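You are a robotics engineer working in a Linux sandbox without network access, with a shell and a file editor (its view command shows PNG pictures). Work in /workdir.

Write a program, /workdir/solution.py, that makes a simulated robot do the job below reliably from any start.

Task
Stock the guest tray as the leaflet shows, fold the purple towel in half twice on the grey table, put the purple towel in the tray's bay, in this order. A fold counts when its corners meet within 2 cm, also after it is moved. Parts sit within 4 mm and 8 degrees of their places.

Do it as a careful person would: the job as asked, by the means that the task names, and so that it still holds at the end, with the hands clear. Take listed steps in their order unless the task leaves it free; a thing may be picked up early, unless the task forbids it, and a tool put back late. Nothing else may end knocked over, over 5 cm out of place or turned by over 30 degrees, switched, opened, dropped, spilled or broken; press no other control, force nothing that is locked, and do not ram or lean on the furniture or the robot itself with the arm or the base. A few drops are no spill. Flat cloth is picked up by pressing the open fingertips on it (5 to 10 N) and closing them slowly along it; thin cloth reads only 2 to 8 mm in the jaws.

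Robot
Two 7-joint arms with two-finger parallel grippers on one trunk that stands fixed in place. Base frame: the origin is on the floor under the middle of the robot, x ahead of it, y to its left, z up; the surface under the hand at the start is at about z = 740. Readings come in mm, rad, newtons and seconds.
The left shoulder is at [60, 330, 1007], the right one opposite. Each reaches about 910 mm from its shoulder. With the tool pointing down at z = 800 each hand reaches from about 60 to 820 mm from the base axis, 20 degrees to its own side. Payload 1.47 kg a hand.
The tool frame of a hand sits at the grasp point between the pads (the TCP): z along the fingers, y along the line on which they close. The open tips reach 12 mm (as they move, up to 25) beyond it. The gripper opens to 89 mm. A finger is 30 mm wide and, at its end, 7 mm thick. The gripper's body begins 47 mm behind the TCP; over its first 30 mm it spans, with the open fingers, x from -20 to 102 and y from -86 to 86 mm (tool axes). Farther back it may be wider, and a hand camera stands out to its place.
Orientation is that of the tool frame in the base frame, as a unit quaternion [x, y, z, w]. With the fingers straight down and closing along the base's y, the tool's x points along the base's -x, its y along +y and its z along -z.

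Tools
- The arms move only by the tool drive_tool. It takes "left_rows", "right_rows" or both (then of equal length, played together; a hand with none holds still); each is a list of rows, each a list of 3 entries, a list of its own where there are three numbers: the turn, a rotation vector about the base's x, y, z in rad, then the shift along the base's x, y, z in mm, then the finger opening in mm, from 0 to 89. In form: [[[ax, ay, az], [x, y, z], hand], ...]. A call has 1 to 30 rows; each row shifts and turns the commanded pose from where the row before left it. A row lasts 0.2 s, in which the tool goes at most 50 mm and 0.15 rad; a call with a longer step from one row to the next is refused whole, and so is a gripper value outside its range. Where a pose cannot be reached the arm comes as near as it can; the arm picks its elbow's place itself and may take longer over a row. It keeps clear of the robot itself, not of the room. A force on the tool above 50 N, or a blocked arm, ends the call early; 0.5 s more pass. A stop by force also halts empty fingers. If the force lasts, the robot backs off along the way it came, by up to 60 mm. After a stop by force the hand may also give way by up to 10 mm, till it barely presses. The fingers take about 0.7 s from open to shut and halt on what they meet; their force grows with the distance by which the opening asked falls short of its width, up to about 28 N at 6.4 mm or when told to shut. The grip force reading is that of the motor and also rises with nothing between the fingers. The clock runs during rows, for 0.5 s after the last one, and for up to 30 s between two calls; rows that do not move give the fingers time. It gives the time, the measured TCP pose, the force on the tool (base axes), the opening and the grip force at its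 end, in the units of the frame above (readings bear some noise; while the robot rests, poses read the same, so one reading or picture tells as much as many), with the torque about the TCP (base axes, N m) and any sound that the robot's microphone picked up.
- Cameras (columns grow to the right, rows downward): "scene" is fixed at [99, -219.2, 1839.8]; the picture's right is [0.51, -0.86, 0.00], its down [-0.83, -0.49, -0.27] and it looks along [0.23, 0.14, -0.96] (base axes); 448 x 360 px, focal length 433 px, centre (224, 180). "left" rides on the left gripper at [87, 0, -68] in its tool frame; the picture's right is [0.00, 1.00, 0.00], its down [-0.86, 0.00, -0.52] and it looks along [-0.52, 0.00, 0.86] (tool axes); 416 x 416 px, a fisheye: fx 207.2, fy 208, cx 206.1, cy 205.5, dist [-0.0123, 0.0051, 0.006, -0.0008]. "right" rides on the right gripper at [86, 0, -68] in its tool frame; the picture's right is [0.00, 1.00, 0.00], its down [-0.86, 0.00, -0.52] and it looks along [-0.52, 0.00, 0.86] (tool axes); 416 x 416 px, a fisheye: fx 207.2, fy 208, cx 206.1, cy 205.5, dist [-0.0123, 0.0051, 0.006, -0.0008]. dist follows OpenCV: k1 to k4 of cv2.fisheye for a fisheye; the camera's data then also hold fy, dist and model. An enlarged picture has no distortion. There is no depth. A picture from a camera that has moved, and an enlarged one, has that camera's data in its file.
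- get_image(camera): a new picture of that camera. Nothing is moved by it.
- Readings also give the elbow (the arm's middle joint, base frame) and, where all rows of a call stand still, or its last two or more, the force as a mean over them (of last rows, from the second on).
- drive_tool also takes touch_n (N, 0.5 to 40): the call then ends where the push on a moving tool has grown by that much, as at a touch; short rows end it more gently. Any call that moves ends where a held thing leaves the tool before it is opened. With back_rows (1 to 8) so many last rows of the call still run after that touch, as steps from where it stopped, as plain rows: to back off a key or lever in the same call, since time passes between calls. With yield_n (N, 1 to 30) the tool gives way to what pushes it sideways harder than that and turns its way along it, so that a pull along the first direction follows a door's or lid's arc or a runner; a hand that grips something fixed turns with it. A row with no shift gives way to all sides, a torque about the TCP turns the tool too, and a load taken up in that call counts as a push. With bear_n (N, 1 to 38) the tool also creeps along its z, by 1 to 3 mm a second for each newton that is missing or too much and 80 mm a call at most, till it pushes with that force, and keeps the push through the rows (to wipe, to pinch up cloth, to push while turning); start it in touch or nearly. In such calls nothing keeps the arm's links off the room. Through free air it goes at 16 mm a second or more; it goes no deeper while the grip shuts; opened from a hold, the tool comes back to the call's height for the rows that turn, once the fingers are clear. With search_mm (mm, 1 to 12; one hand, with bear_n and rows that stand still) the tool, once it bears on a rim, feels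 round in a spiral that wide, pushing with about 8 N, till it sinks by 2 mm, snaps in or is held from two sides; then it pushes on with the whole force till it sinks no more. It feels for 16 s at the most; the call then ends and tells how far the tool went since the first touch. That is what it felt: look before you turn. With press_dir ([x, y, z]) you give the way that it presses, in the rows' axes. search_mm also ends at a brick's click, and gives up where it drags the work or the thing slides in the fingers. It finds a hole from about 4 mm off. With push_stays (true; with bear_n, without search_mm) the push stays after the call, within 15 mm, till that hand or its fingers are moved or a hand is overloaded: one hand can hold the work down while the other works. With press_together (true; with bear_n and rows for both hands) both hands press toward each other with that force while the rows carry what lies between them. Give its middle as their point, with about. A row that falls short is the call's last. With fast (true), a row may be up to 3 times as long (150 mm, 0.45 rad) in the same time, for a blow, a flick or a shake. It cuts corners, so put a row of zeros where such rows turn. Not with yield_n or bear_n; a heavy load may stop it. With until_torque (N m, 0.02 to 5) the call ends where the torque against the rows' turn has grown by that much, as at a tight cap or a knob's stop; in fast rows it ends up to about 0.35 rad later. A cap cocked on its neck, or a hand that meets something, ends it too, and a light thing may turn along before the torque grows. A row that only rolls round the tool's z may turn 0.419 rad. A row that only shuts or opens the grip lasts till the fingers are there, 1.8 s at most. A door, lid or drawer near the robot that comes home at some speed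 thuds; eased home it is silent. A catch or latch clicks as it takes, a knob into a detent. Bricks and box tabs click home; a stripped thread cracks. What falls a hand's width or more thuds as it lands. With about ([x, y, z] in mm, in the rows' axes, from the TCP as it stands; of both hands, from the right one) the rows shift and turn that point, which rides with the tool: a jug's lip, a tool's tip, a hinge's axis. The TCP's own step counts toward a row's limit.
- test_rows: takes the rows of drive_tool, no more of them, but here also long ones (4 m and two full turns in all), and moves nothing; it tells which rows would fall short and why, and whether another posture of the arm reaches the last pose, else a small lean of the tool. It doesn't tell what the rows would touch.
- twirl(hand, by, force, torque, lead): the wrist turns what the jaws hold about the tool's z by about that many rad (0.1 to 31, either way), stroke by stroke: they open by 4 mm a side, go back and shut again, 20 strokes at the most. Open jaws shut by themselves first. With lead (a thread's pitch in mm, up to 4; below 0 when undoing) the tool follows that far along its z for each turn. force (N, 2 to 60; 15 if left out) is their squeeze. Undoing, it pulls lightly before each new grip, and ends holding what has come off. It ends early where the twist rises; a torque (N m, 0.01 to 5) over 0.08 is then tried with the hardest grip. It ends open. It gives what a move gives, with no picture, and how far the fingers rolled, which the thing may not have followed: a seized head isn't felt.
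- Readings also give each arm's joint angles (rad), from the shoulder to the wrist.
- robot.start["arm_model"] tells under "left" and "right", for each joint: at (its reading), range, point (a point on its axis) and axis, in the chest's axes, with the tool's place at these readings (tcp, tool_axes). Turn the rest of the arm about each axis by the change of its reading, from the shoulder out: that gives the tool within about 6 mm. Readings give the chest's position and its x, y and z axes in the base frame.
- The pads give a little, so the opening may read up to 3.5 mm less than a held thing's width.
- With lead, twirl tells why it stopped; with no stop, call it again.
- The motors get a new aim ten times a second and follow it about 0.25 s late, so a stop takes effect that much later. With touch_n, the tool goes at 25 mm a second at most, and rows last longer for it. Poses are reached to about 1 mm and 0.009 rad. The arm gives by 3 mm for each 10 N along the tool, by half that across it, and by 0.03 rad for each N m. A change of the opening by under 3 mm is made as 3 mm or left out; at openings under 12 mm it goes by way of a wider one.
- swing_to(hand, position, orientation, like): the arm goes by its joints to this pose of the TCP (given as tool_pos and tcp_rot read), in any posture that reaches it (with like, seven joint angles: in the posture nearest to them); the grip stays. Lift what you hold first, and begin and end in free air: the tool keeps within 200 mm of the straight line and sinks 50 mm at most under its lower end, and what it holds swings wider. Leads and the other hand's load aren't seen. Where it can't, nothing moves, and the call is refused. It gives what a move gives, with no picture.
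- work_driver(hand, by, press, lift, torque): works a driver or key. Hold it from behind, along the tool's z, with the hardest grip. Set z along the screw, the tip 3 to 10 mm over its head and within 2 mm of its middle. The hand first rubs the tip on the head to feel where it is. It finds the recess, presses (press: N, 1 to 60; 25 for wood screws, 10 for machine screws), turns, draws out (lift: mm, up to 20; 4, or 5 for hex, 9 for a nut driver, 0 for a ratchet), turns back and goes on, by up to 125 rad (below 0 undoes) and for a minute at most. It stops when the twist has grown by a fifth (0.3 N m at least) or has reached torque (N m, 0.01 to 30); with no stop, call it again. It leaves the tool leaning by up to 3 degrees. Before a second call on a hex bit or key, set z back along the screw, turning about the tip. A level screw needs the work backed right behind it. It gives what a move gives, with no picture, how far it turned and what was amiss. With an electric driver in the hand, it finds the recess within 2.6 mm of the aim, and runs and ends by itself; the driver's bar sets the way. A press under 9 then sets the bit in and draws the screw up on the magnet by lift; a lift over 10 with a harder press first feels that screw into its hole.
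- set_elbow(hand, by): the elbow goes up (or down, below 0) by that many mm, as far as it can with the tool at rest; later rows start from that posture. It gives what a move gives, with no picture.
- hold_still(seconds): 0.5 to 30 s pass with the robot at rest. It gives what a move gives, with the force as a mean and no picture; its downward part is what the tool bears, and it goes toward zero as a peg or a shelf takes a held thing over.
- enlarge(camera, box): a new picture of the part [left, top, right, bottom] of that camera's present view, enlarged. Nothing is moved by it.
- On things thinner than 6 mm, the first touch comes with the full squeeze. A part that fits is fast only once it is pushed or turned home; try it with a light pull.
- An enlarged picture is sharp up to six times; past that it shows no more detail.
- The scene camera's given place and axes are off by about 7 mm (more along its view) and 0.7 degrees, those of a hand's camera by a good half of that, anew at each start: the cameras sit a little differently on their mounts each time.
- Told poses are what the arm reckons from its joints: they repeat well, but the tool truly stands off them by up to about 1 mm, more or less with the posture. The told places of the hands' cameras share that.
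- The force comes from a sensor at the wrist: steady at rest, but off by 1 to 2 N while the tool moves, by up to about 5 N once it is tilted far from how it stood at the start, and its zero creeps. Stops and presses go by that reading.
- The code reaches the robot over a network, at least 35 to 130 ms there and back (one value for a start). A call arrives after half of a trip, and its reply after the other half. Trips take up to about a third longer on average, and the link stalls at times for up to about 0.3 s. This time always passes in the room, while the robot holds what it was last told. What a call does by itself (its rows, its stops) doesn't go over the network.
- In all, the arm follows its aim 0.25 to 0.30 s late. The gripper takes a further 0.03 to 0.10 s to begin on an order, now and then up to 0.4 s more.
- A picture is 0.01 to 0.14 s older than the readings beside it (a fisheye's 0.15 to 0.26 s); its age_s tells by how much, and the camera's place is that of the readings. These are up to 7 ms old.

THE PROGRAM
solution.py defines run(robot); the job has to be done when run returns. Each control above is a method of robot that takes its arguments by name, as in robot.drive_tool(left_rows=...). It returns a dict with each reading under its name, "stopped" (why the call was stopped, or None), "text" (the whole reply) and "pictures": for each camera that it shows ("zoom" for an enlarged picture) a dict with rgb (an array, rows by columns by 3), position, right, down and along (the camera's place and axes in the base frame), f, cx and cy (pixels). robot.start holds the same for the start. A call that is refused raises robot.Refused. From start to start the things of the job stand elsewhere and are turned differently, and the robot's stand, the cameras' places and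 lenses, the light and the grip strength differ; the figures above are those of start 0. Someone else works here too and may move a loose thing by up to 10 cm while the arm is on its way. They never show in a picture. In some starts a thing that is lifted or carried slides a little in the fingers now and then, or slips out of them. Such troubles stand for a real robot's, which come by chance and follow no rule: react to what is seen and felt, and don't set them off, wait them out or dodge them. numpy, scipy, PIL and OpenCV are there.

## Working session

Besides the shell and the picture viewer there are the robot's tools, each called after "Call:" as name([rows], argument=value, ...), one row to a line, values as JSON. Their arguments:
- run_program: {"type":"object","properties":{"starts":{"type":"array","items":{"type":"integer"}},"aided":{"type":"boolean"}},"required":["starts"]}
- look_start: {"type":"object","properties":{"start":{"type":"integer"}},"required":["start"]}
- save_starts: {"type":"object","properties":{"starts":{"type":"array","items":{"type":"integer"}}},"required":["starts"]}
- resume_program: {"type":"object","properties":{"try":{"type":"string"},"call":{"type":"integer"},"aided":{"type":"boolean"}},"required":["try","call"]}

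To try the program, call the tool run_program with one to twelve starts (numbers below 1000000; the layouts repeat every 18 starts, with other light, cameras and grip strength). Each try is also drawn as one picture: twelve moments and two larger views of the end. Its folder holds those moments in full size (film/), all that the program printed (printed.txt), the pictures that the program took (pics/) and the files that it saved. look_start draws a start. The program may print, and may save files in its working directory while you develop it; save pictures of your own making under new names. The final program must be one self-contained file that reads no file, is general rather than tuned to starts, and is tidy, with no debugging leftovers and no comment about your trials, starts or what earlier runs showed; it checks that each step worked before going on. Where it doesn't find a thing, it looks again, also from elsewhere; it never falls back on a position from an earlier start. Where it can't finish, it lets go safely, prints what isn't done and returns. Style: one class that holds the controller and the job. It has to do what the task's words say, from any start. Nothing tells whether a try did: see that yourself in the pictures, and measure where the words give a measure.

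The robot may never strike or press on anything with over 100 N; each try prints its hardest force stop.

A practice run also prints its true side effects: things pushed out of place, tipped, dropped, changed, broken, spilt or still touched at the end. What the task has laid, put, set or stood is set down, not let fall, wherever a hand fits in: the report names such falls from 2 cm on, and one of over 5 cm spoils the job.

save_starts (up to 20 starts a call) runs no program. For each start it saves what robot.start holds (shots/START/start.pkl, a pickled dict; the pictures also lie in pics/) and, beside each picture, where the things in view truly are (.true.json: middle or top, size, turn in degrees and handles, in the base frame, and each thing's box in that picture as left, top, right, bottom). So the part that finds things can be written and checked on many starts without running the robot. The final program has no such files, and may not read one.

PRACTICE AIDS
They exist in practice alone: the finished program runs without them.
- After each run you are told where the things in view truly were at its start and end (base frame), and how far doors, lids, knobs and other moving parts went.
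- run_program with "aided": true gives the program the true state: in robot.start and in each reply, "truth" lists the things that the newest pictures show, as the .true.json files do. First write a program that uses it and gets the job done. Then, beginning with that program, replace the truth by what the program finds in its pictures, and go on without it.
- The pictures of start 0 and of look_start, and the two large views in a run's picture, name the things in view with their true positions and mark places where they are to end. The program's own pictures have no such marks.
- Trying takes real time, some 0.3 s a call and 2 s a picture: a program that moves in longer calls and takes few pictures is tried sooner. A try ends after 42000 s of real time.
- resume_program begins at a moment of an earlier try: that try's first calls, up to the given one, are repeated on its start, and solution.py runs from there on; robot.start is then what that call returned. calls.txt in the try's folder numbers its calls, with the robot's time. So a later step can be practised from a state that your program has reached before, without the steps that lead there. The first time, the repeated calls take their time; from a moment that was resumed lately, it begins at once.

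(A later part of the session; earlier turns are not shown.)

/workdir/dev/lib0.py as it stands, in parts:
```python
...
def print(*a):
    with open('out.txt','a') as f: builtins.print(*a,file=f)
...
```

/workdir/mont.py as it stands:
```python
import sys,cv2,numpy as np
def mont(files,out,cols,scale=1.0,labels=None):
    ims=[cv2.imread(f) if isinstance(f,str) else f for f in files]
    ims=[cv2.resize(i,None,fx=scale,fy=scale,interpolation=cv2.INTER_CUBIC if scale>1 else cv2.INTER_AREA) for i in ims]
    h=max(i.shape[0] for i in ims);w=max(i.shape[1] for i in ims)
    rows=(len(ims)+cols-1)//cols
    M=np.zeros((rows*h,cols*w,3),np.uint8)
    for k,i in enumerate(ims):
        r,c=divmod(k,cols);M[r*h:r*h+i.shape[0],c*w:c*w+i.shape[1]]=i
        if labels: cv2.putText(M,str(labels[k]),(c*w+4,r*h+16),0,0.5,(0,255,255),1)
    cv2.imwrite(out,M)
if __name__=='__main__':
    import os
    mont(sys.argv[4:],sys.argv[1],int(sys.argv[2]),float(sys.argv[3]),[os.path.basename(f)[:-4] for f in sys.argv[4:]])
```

View /workdir/v/a.png

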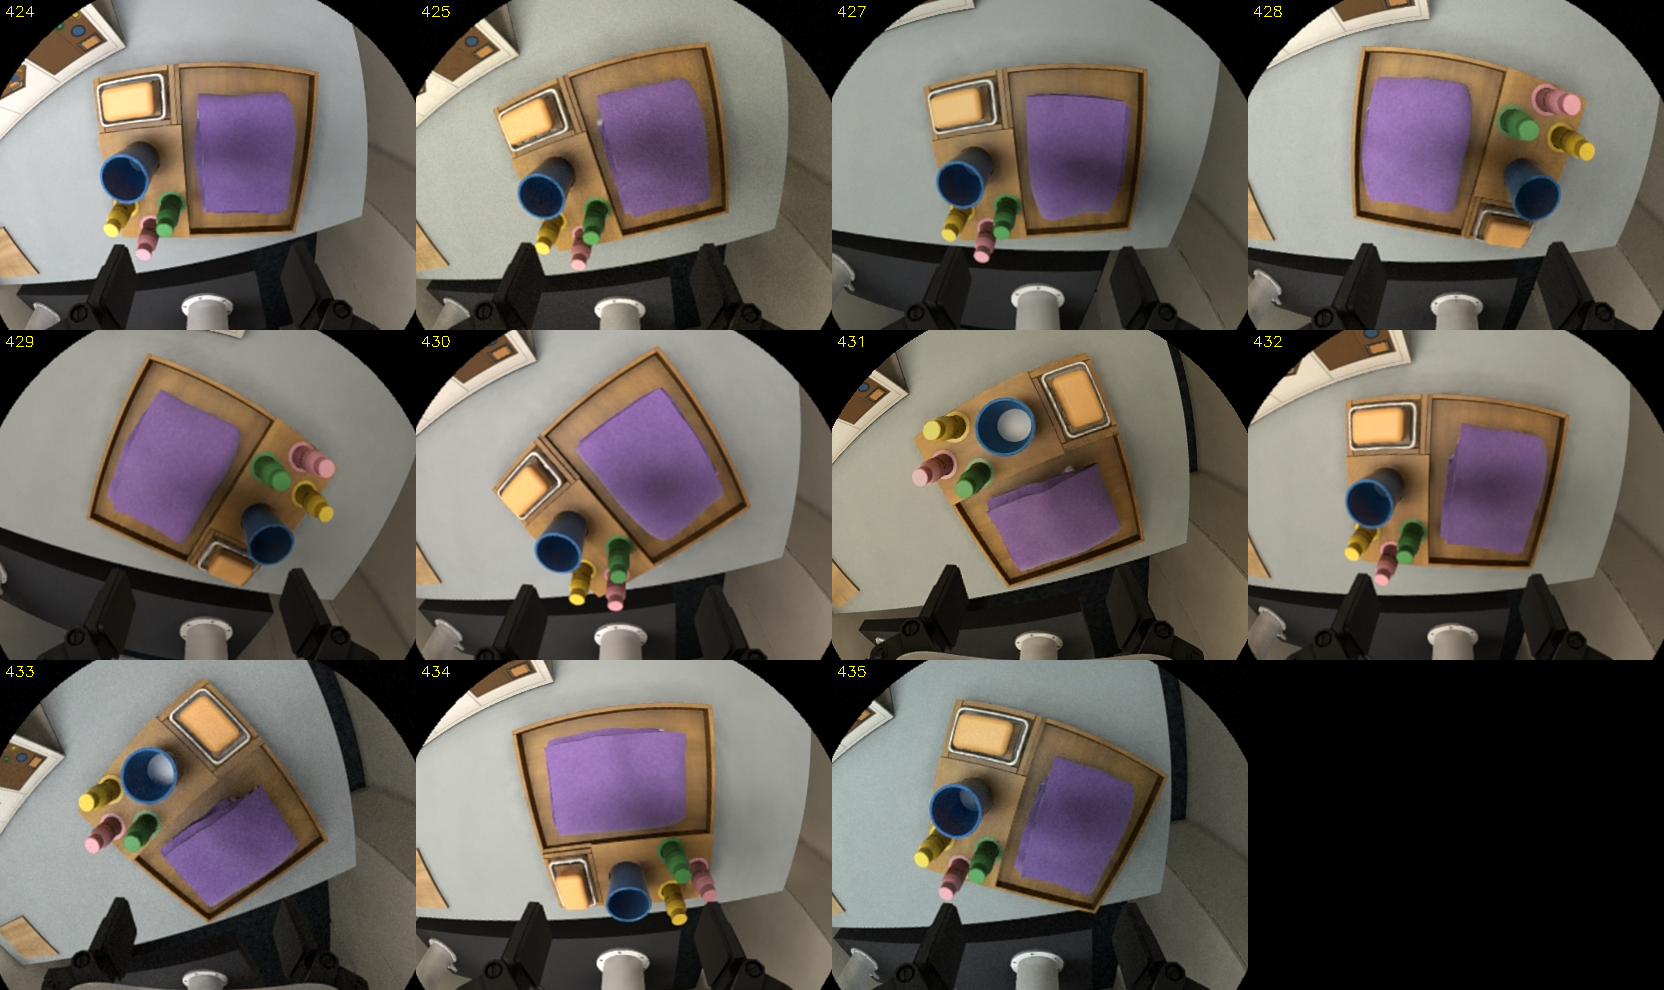

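View /workdir/v/b.png

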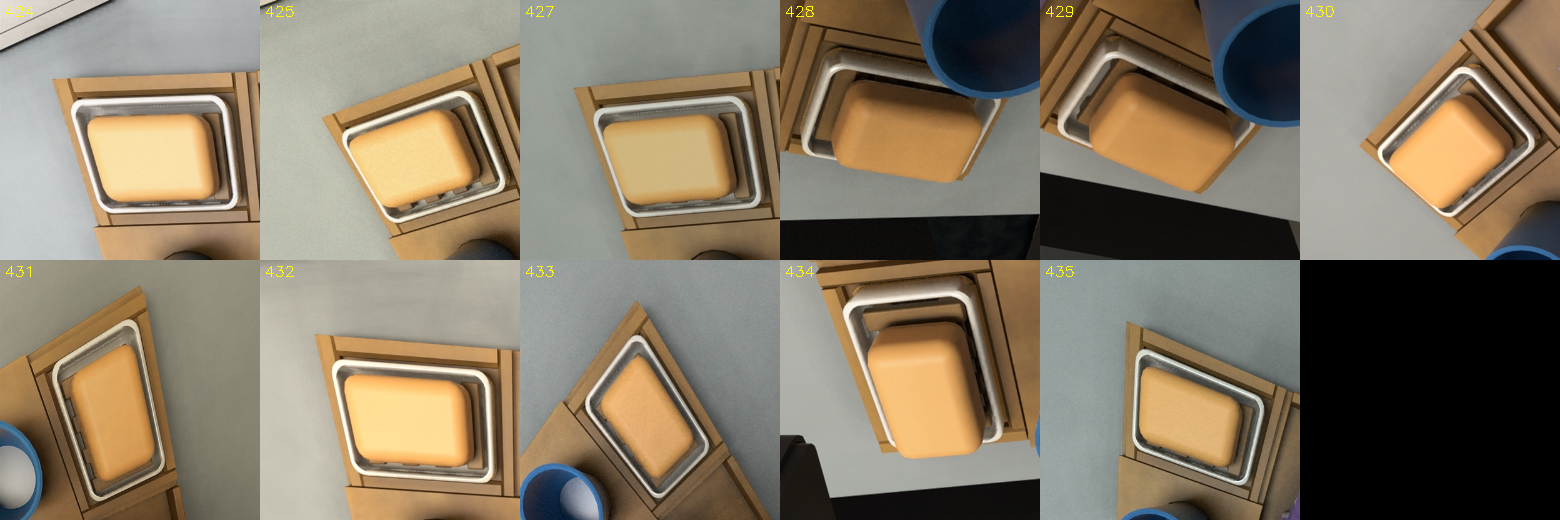

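```bash
cd /workdir && cat dev/fin.py | head -30; python3 - <<'E'
import cv2,glob,os,json,numpy as np
from mont import mont
key=lambda p:int(os.path.basename(p).split('_')[0])
for n in range(424,436):
    C=[l.split() for l in open('runs/078_start%d/calls.txt'%n)]
    s=''.join({'drive_tool':'d','swing_to':'s','get_image':'G','enlarge':'Z','test_rows':'t'}.get(c[3],'?') for c in C)
    import re
    print(n,len(s),[C[m.start()][1] for m in re.finditer(r'(?<![ZG])G[ds]{1,4}G[ds]{1,4}G(?![ZG])',s)])
E
```

```text
import sys,re,glob,numpy as np
np.set_printoptions(precision=1,suppress=True,linewidth=200)
def load(runs):
    out=[]
    for r in runs:
        for d in sorted(glob.glob('/workdir/runs/%s_start*'%r),key=lambda d:int(d.split('start')[1])):
            L=open(d+'/out.txt').read().split('\n')
            H=[l for l in L if 'HALF' in l]; S=[l for l in L if 'SPREAD' in l and 'BAY' not in l]; B=[l for l in L if 'PEEK free' in l]
            if not(H and S and B): continue
            h=np.array(re.findall(r'-?\d+\.?\d*',H[-1].split('HALF')[1]),float)
            p=np.array(re.findall(r'-?\d+',re.search(r'0,  0, ?\d+ (.*) top',S[0]).group(1)),float).reshape(3,3)[:,:2]
            n=np.array(re.findall(r'-?\d+',B[-1].split('tips')[1]),float); P=n[3:15].reshape(4,3)[:,:2]
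            out.append((r+'_'+d.split('start')[1],h[[0,1,3,4]],p,(P-P[0])[1:],L[0]))
    return out
def spread(f):
    P=np.r_[[[0,0]],f]; return np.linalg.norm(P[:,None]-P[None],axis=2).max()
if __name__=='__main__':
    D=load(sys.argv[1:])
    for n,h,p,f,c in D: print('%-8s'%n,h,p.ravel(),'S%.0f'%spread(p),f.ravel(),'S%.1f'%spread(f),c[4:][:70] if len(c)>7 else '')
    for k,name in((1,'half'),(2,'post'),(3,'final')):
        X=np.array([d[k].ravel() for d in D]); print(name,X.mean(0),X.std(0))
    S=np.array([spread(d[3]) for d in D]); print('final spread mean %.1f sd %.1f max %.1f'%(S.mean(),S.std(),S.max()),' post',np.mean([spread(d[2]) for d in D]).round(1))
424 342 []
425 459 ['182.3', '270.9']
426 291 ['159.8', '194.6', '287.4', '354.9']
427 366 []
428 345 []
429 413 ['94.4', '124.1']
430 340 []
431 340 []
432 323 ['211.3']
433 326 []
434 319 ['174.5']
435 364 []
```

```bash
cd /workdir && python3 - <<'E'
import cv2,glob,os,re,numpy as np
from mont import mont
key=lambda p:int(os.path.basename(p).split('_')[0])
ims=[];lab=[]
for n,ts in {425:[182.3,270.9],426:[159.8,194.6],429:[94.4,124.1],432:[211.3],434:[174.5]}.items():
    C=[l.split() for l in open('runs/078_start%d/calls.txt'%n)]
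    P=[p for p in sorted(glob.glob('runs/078_start%d/pics/*.png'%n),key=key) if key(p)>0]
    S=[c for c in C if c[3] in('get_image','enlarge')]
    print(n,len(P),len(S))
    for t in ts:
        i=[k for k,c in enumerate(S) if float(c[1])==t][0]; j=int(S[i][0])
        print('  ',t,' '.join('%s:%s'%(c[3][:2],c[1]) for c in C[j-14:j]))
        for k in (i-1,i,i+1):
            ims.append(cv2.resize(cv2.imread(P[k]),(280,280))); lab.append('%d %ss'%(n,S[k][1]))
mont(ims,'v/a.png',6,1,lab)
E
```

```text
425 106 106
   182.3 dr:165.3 en:165.5 ge:165.6 dr:171.4 te:171.6 dr:172.9 sw:174.5 dr:176.0 en:176.2 dr:177.5 dr:178.6 sw:180.8 dr:182.1 ge:182.3
   270.9 dr:247.7 te:247.8 dr:254.5 en:254.6 dr:256.0 dr:258.9 dr:260.2 dr:261.4 te:261.6 dr:266.5 en:266.6 ge:266.8 dr:270.8 ge:270.9
426 70 70
   159.8 dr:143.6 te:143.8 dr:144.8 sw:146.8 dr:148.3 en:148.4 dr:149.7 dr:152.5 dr:154.2 dr:155.6 dr:157.3 sw:158.4 dr:159.7 ge:159.8
   194.6 en:178.0 dr:179.2 dr:182.1 dr:183.6 dr:184.8 te:185.0 dr:186.2 sw:188.1 dr:189.5 dr:191.0 dr:192.0 sw:193.2 dr:194.5 ge:194.6
429 94 94
   94.4 te:75.8 dr:76.9 sw:79.4 dr:80.9 en:81.0 dr:82.2 dr:84.8 dr:86.3 dr:87.8 dr:89.0 dr:90.7 sw:93.1 dr:94.3 ge:94.4
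   124.1 sw:108.9 dr:110.4 en:110.5 dr:111.7 dr:114.4 dr:115.6 dr:116.9 te:117.0 dr:118.2 dr:119.1 dr:120.3 sw:122.7 dr:124.0 ge:124.1
432 84 84
   211.3 ge:189.8 te:191.0 dr:195.5 en:195.6 dr:196.8 dr:199.6 dr:201.1 dr:202.3 te:202.4 dr:207.2 en:207.3 ge:207.5 dr:211.2 ge:211.3
434 85 85
   174.5 ge:154.2 te:155.4 dr:160.1 en:160.1 dr:161.3 dr:164.1 dr:165.5 dr:166.7 te:166.8 dr:171.6 en:171.6 ge:171.8 dr:174.5 ge:174.5
```

View /workdir/v/a.png

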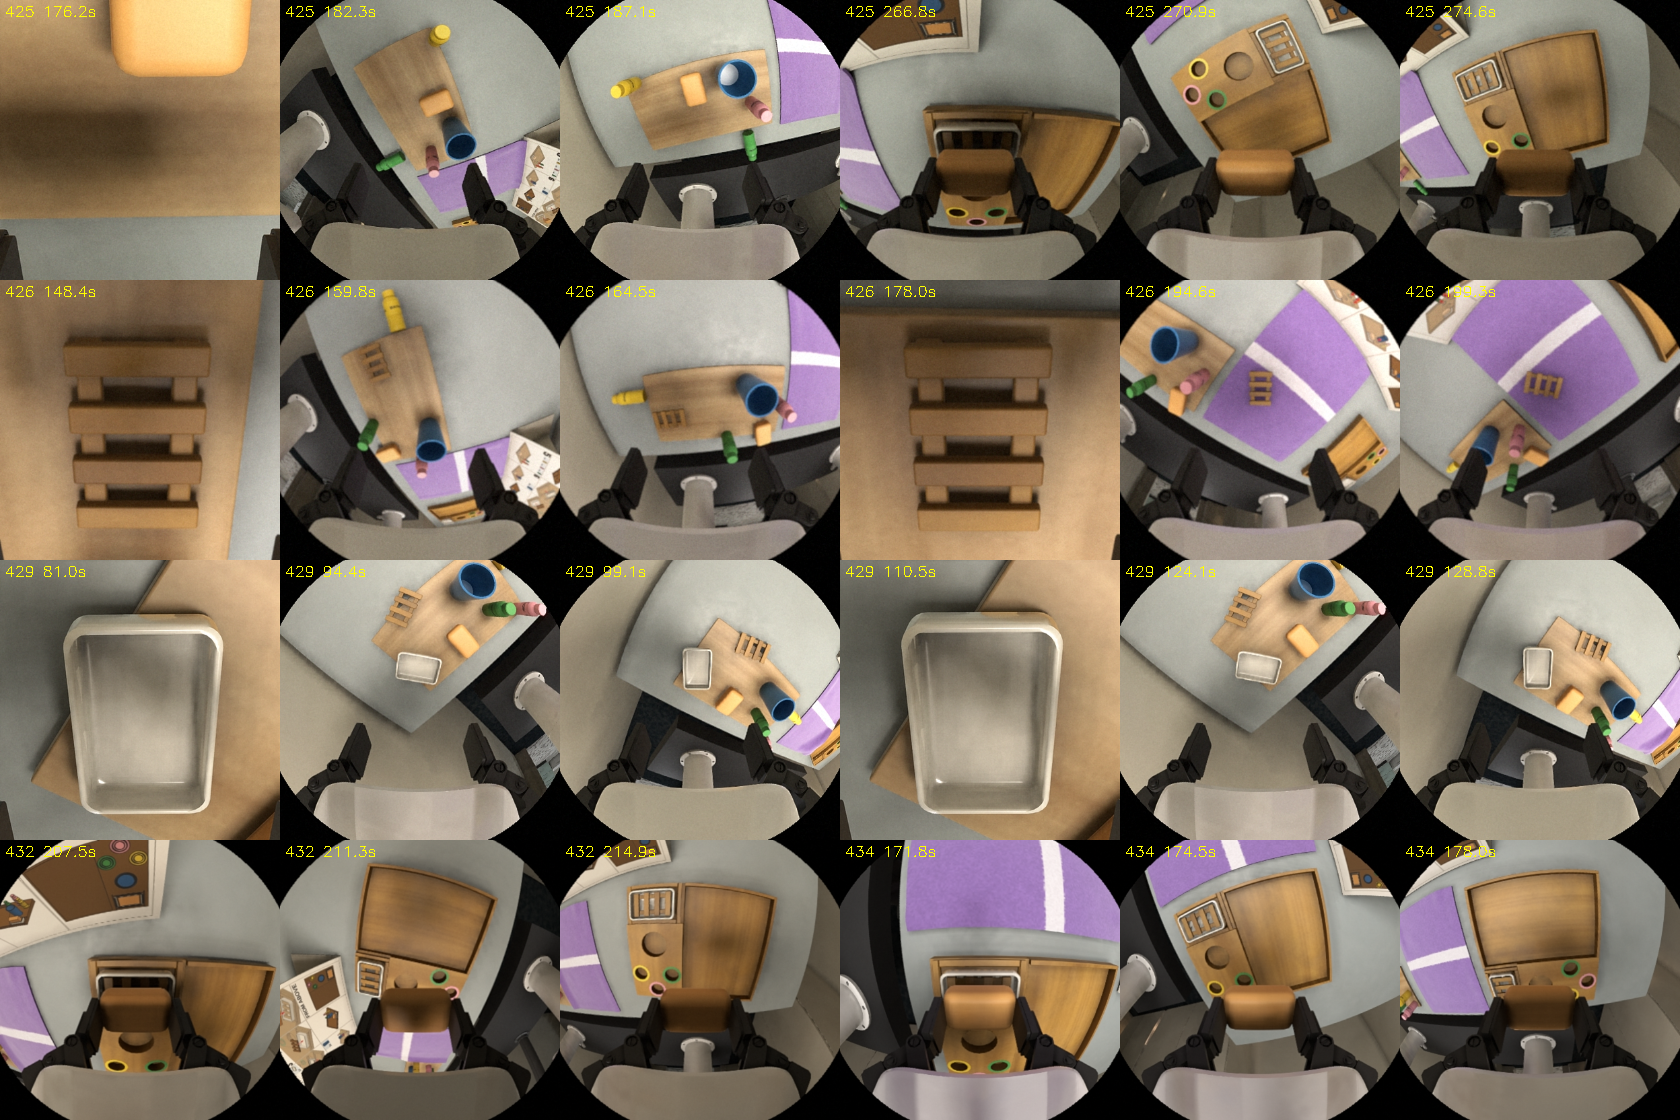

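```bash
cd /workdir && python3 - <<'E'
import cv2,glob,os,re,numpy as np
from mont import mont
key=lambda p:int(os.path.basename(p).split('_')[0])
ims=[];lab=[]
for n in [424,425,427,428,429,430,431,432,433,434,435]:
    P=[p for p in sorted(glob.glob('runs/078_start%d/pics/*.png'%n),key=key) if key(p)>0]
    Z=[a for a,b in zip(P,P[1:]) if 'zoom' in a and 'right' in b and key(b)==key(a)+1]
    ims.append(cv2.resize(cv2.imread(Z[3]),(260,260))); lab.append('%d %d pairs'%(n,len(Z)))
mont(ims,'v/a.png',6,1,lab)
E
```

```text
(no output)
```

View /workdir/v/a.png

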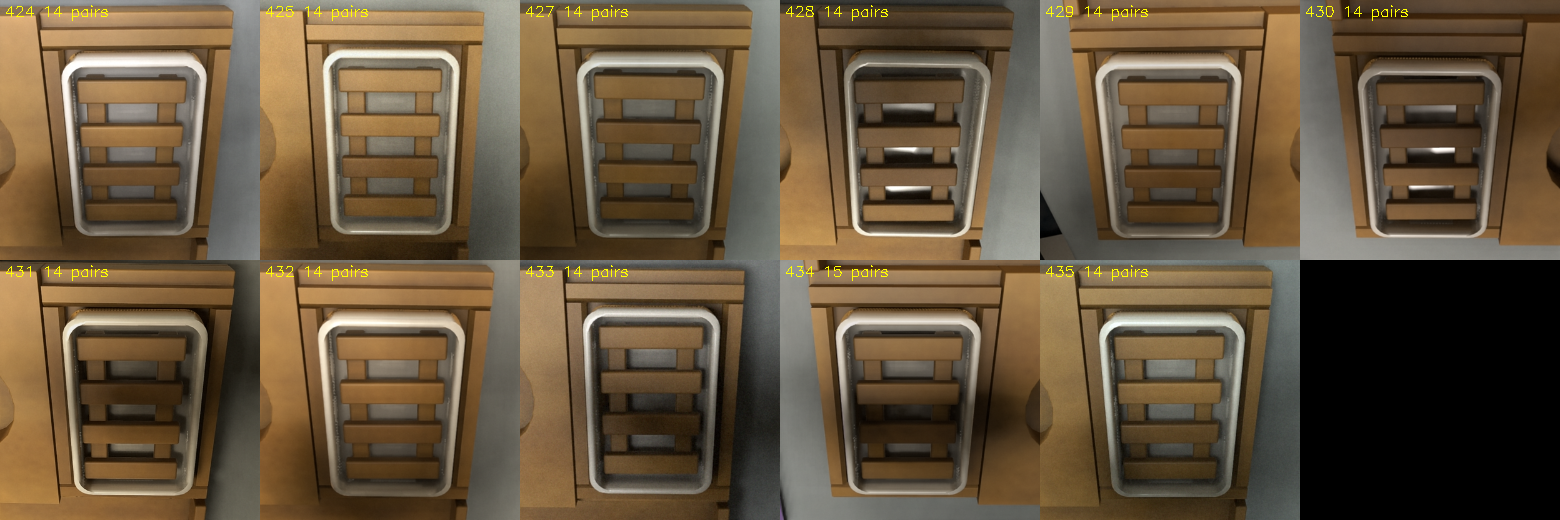

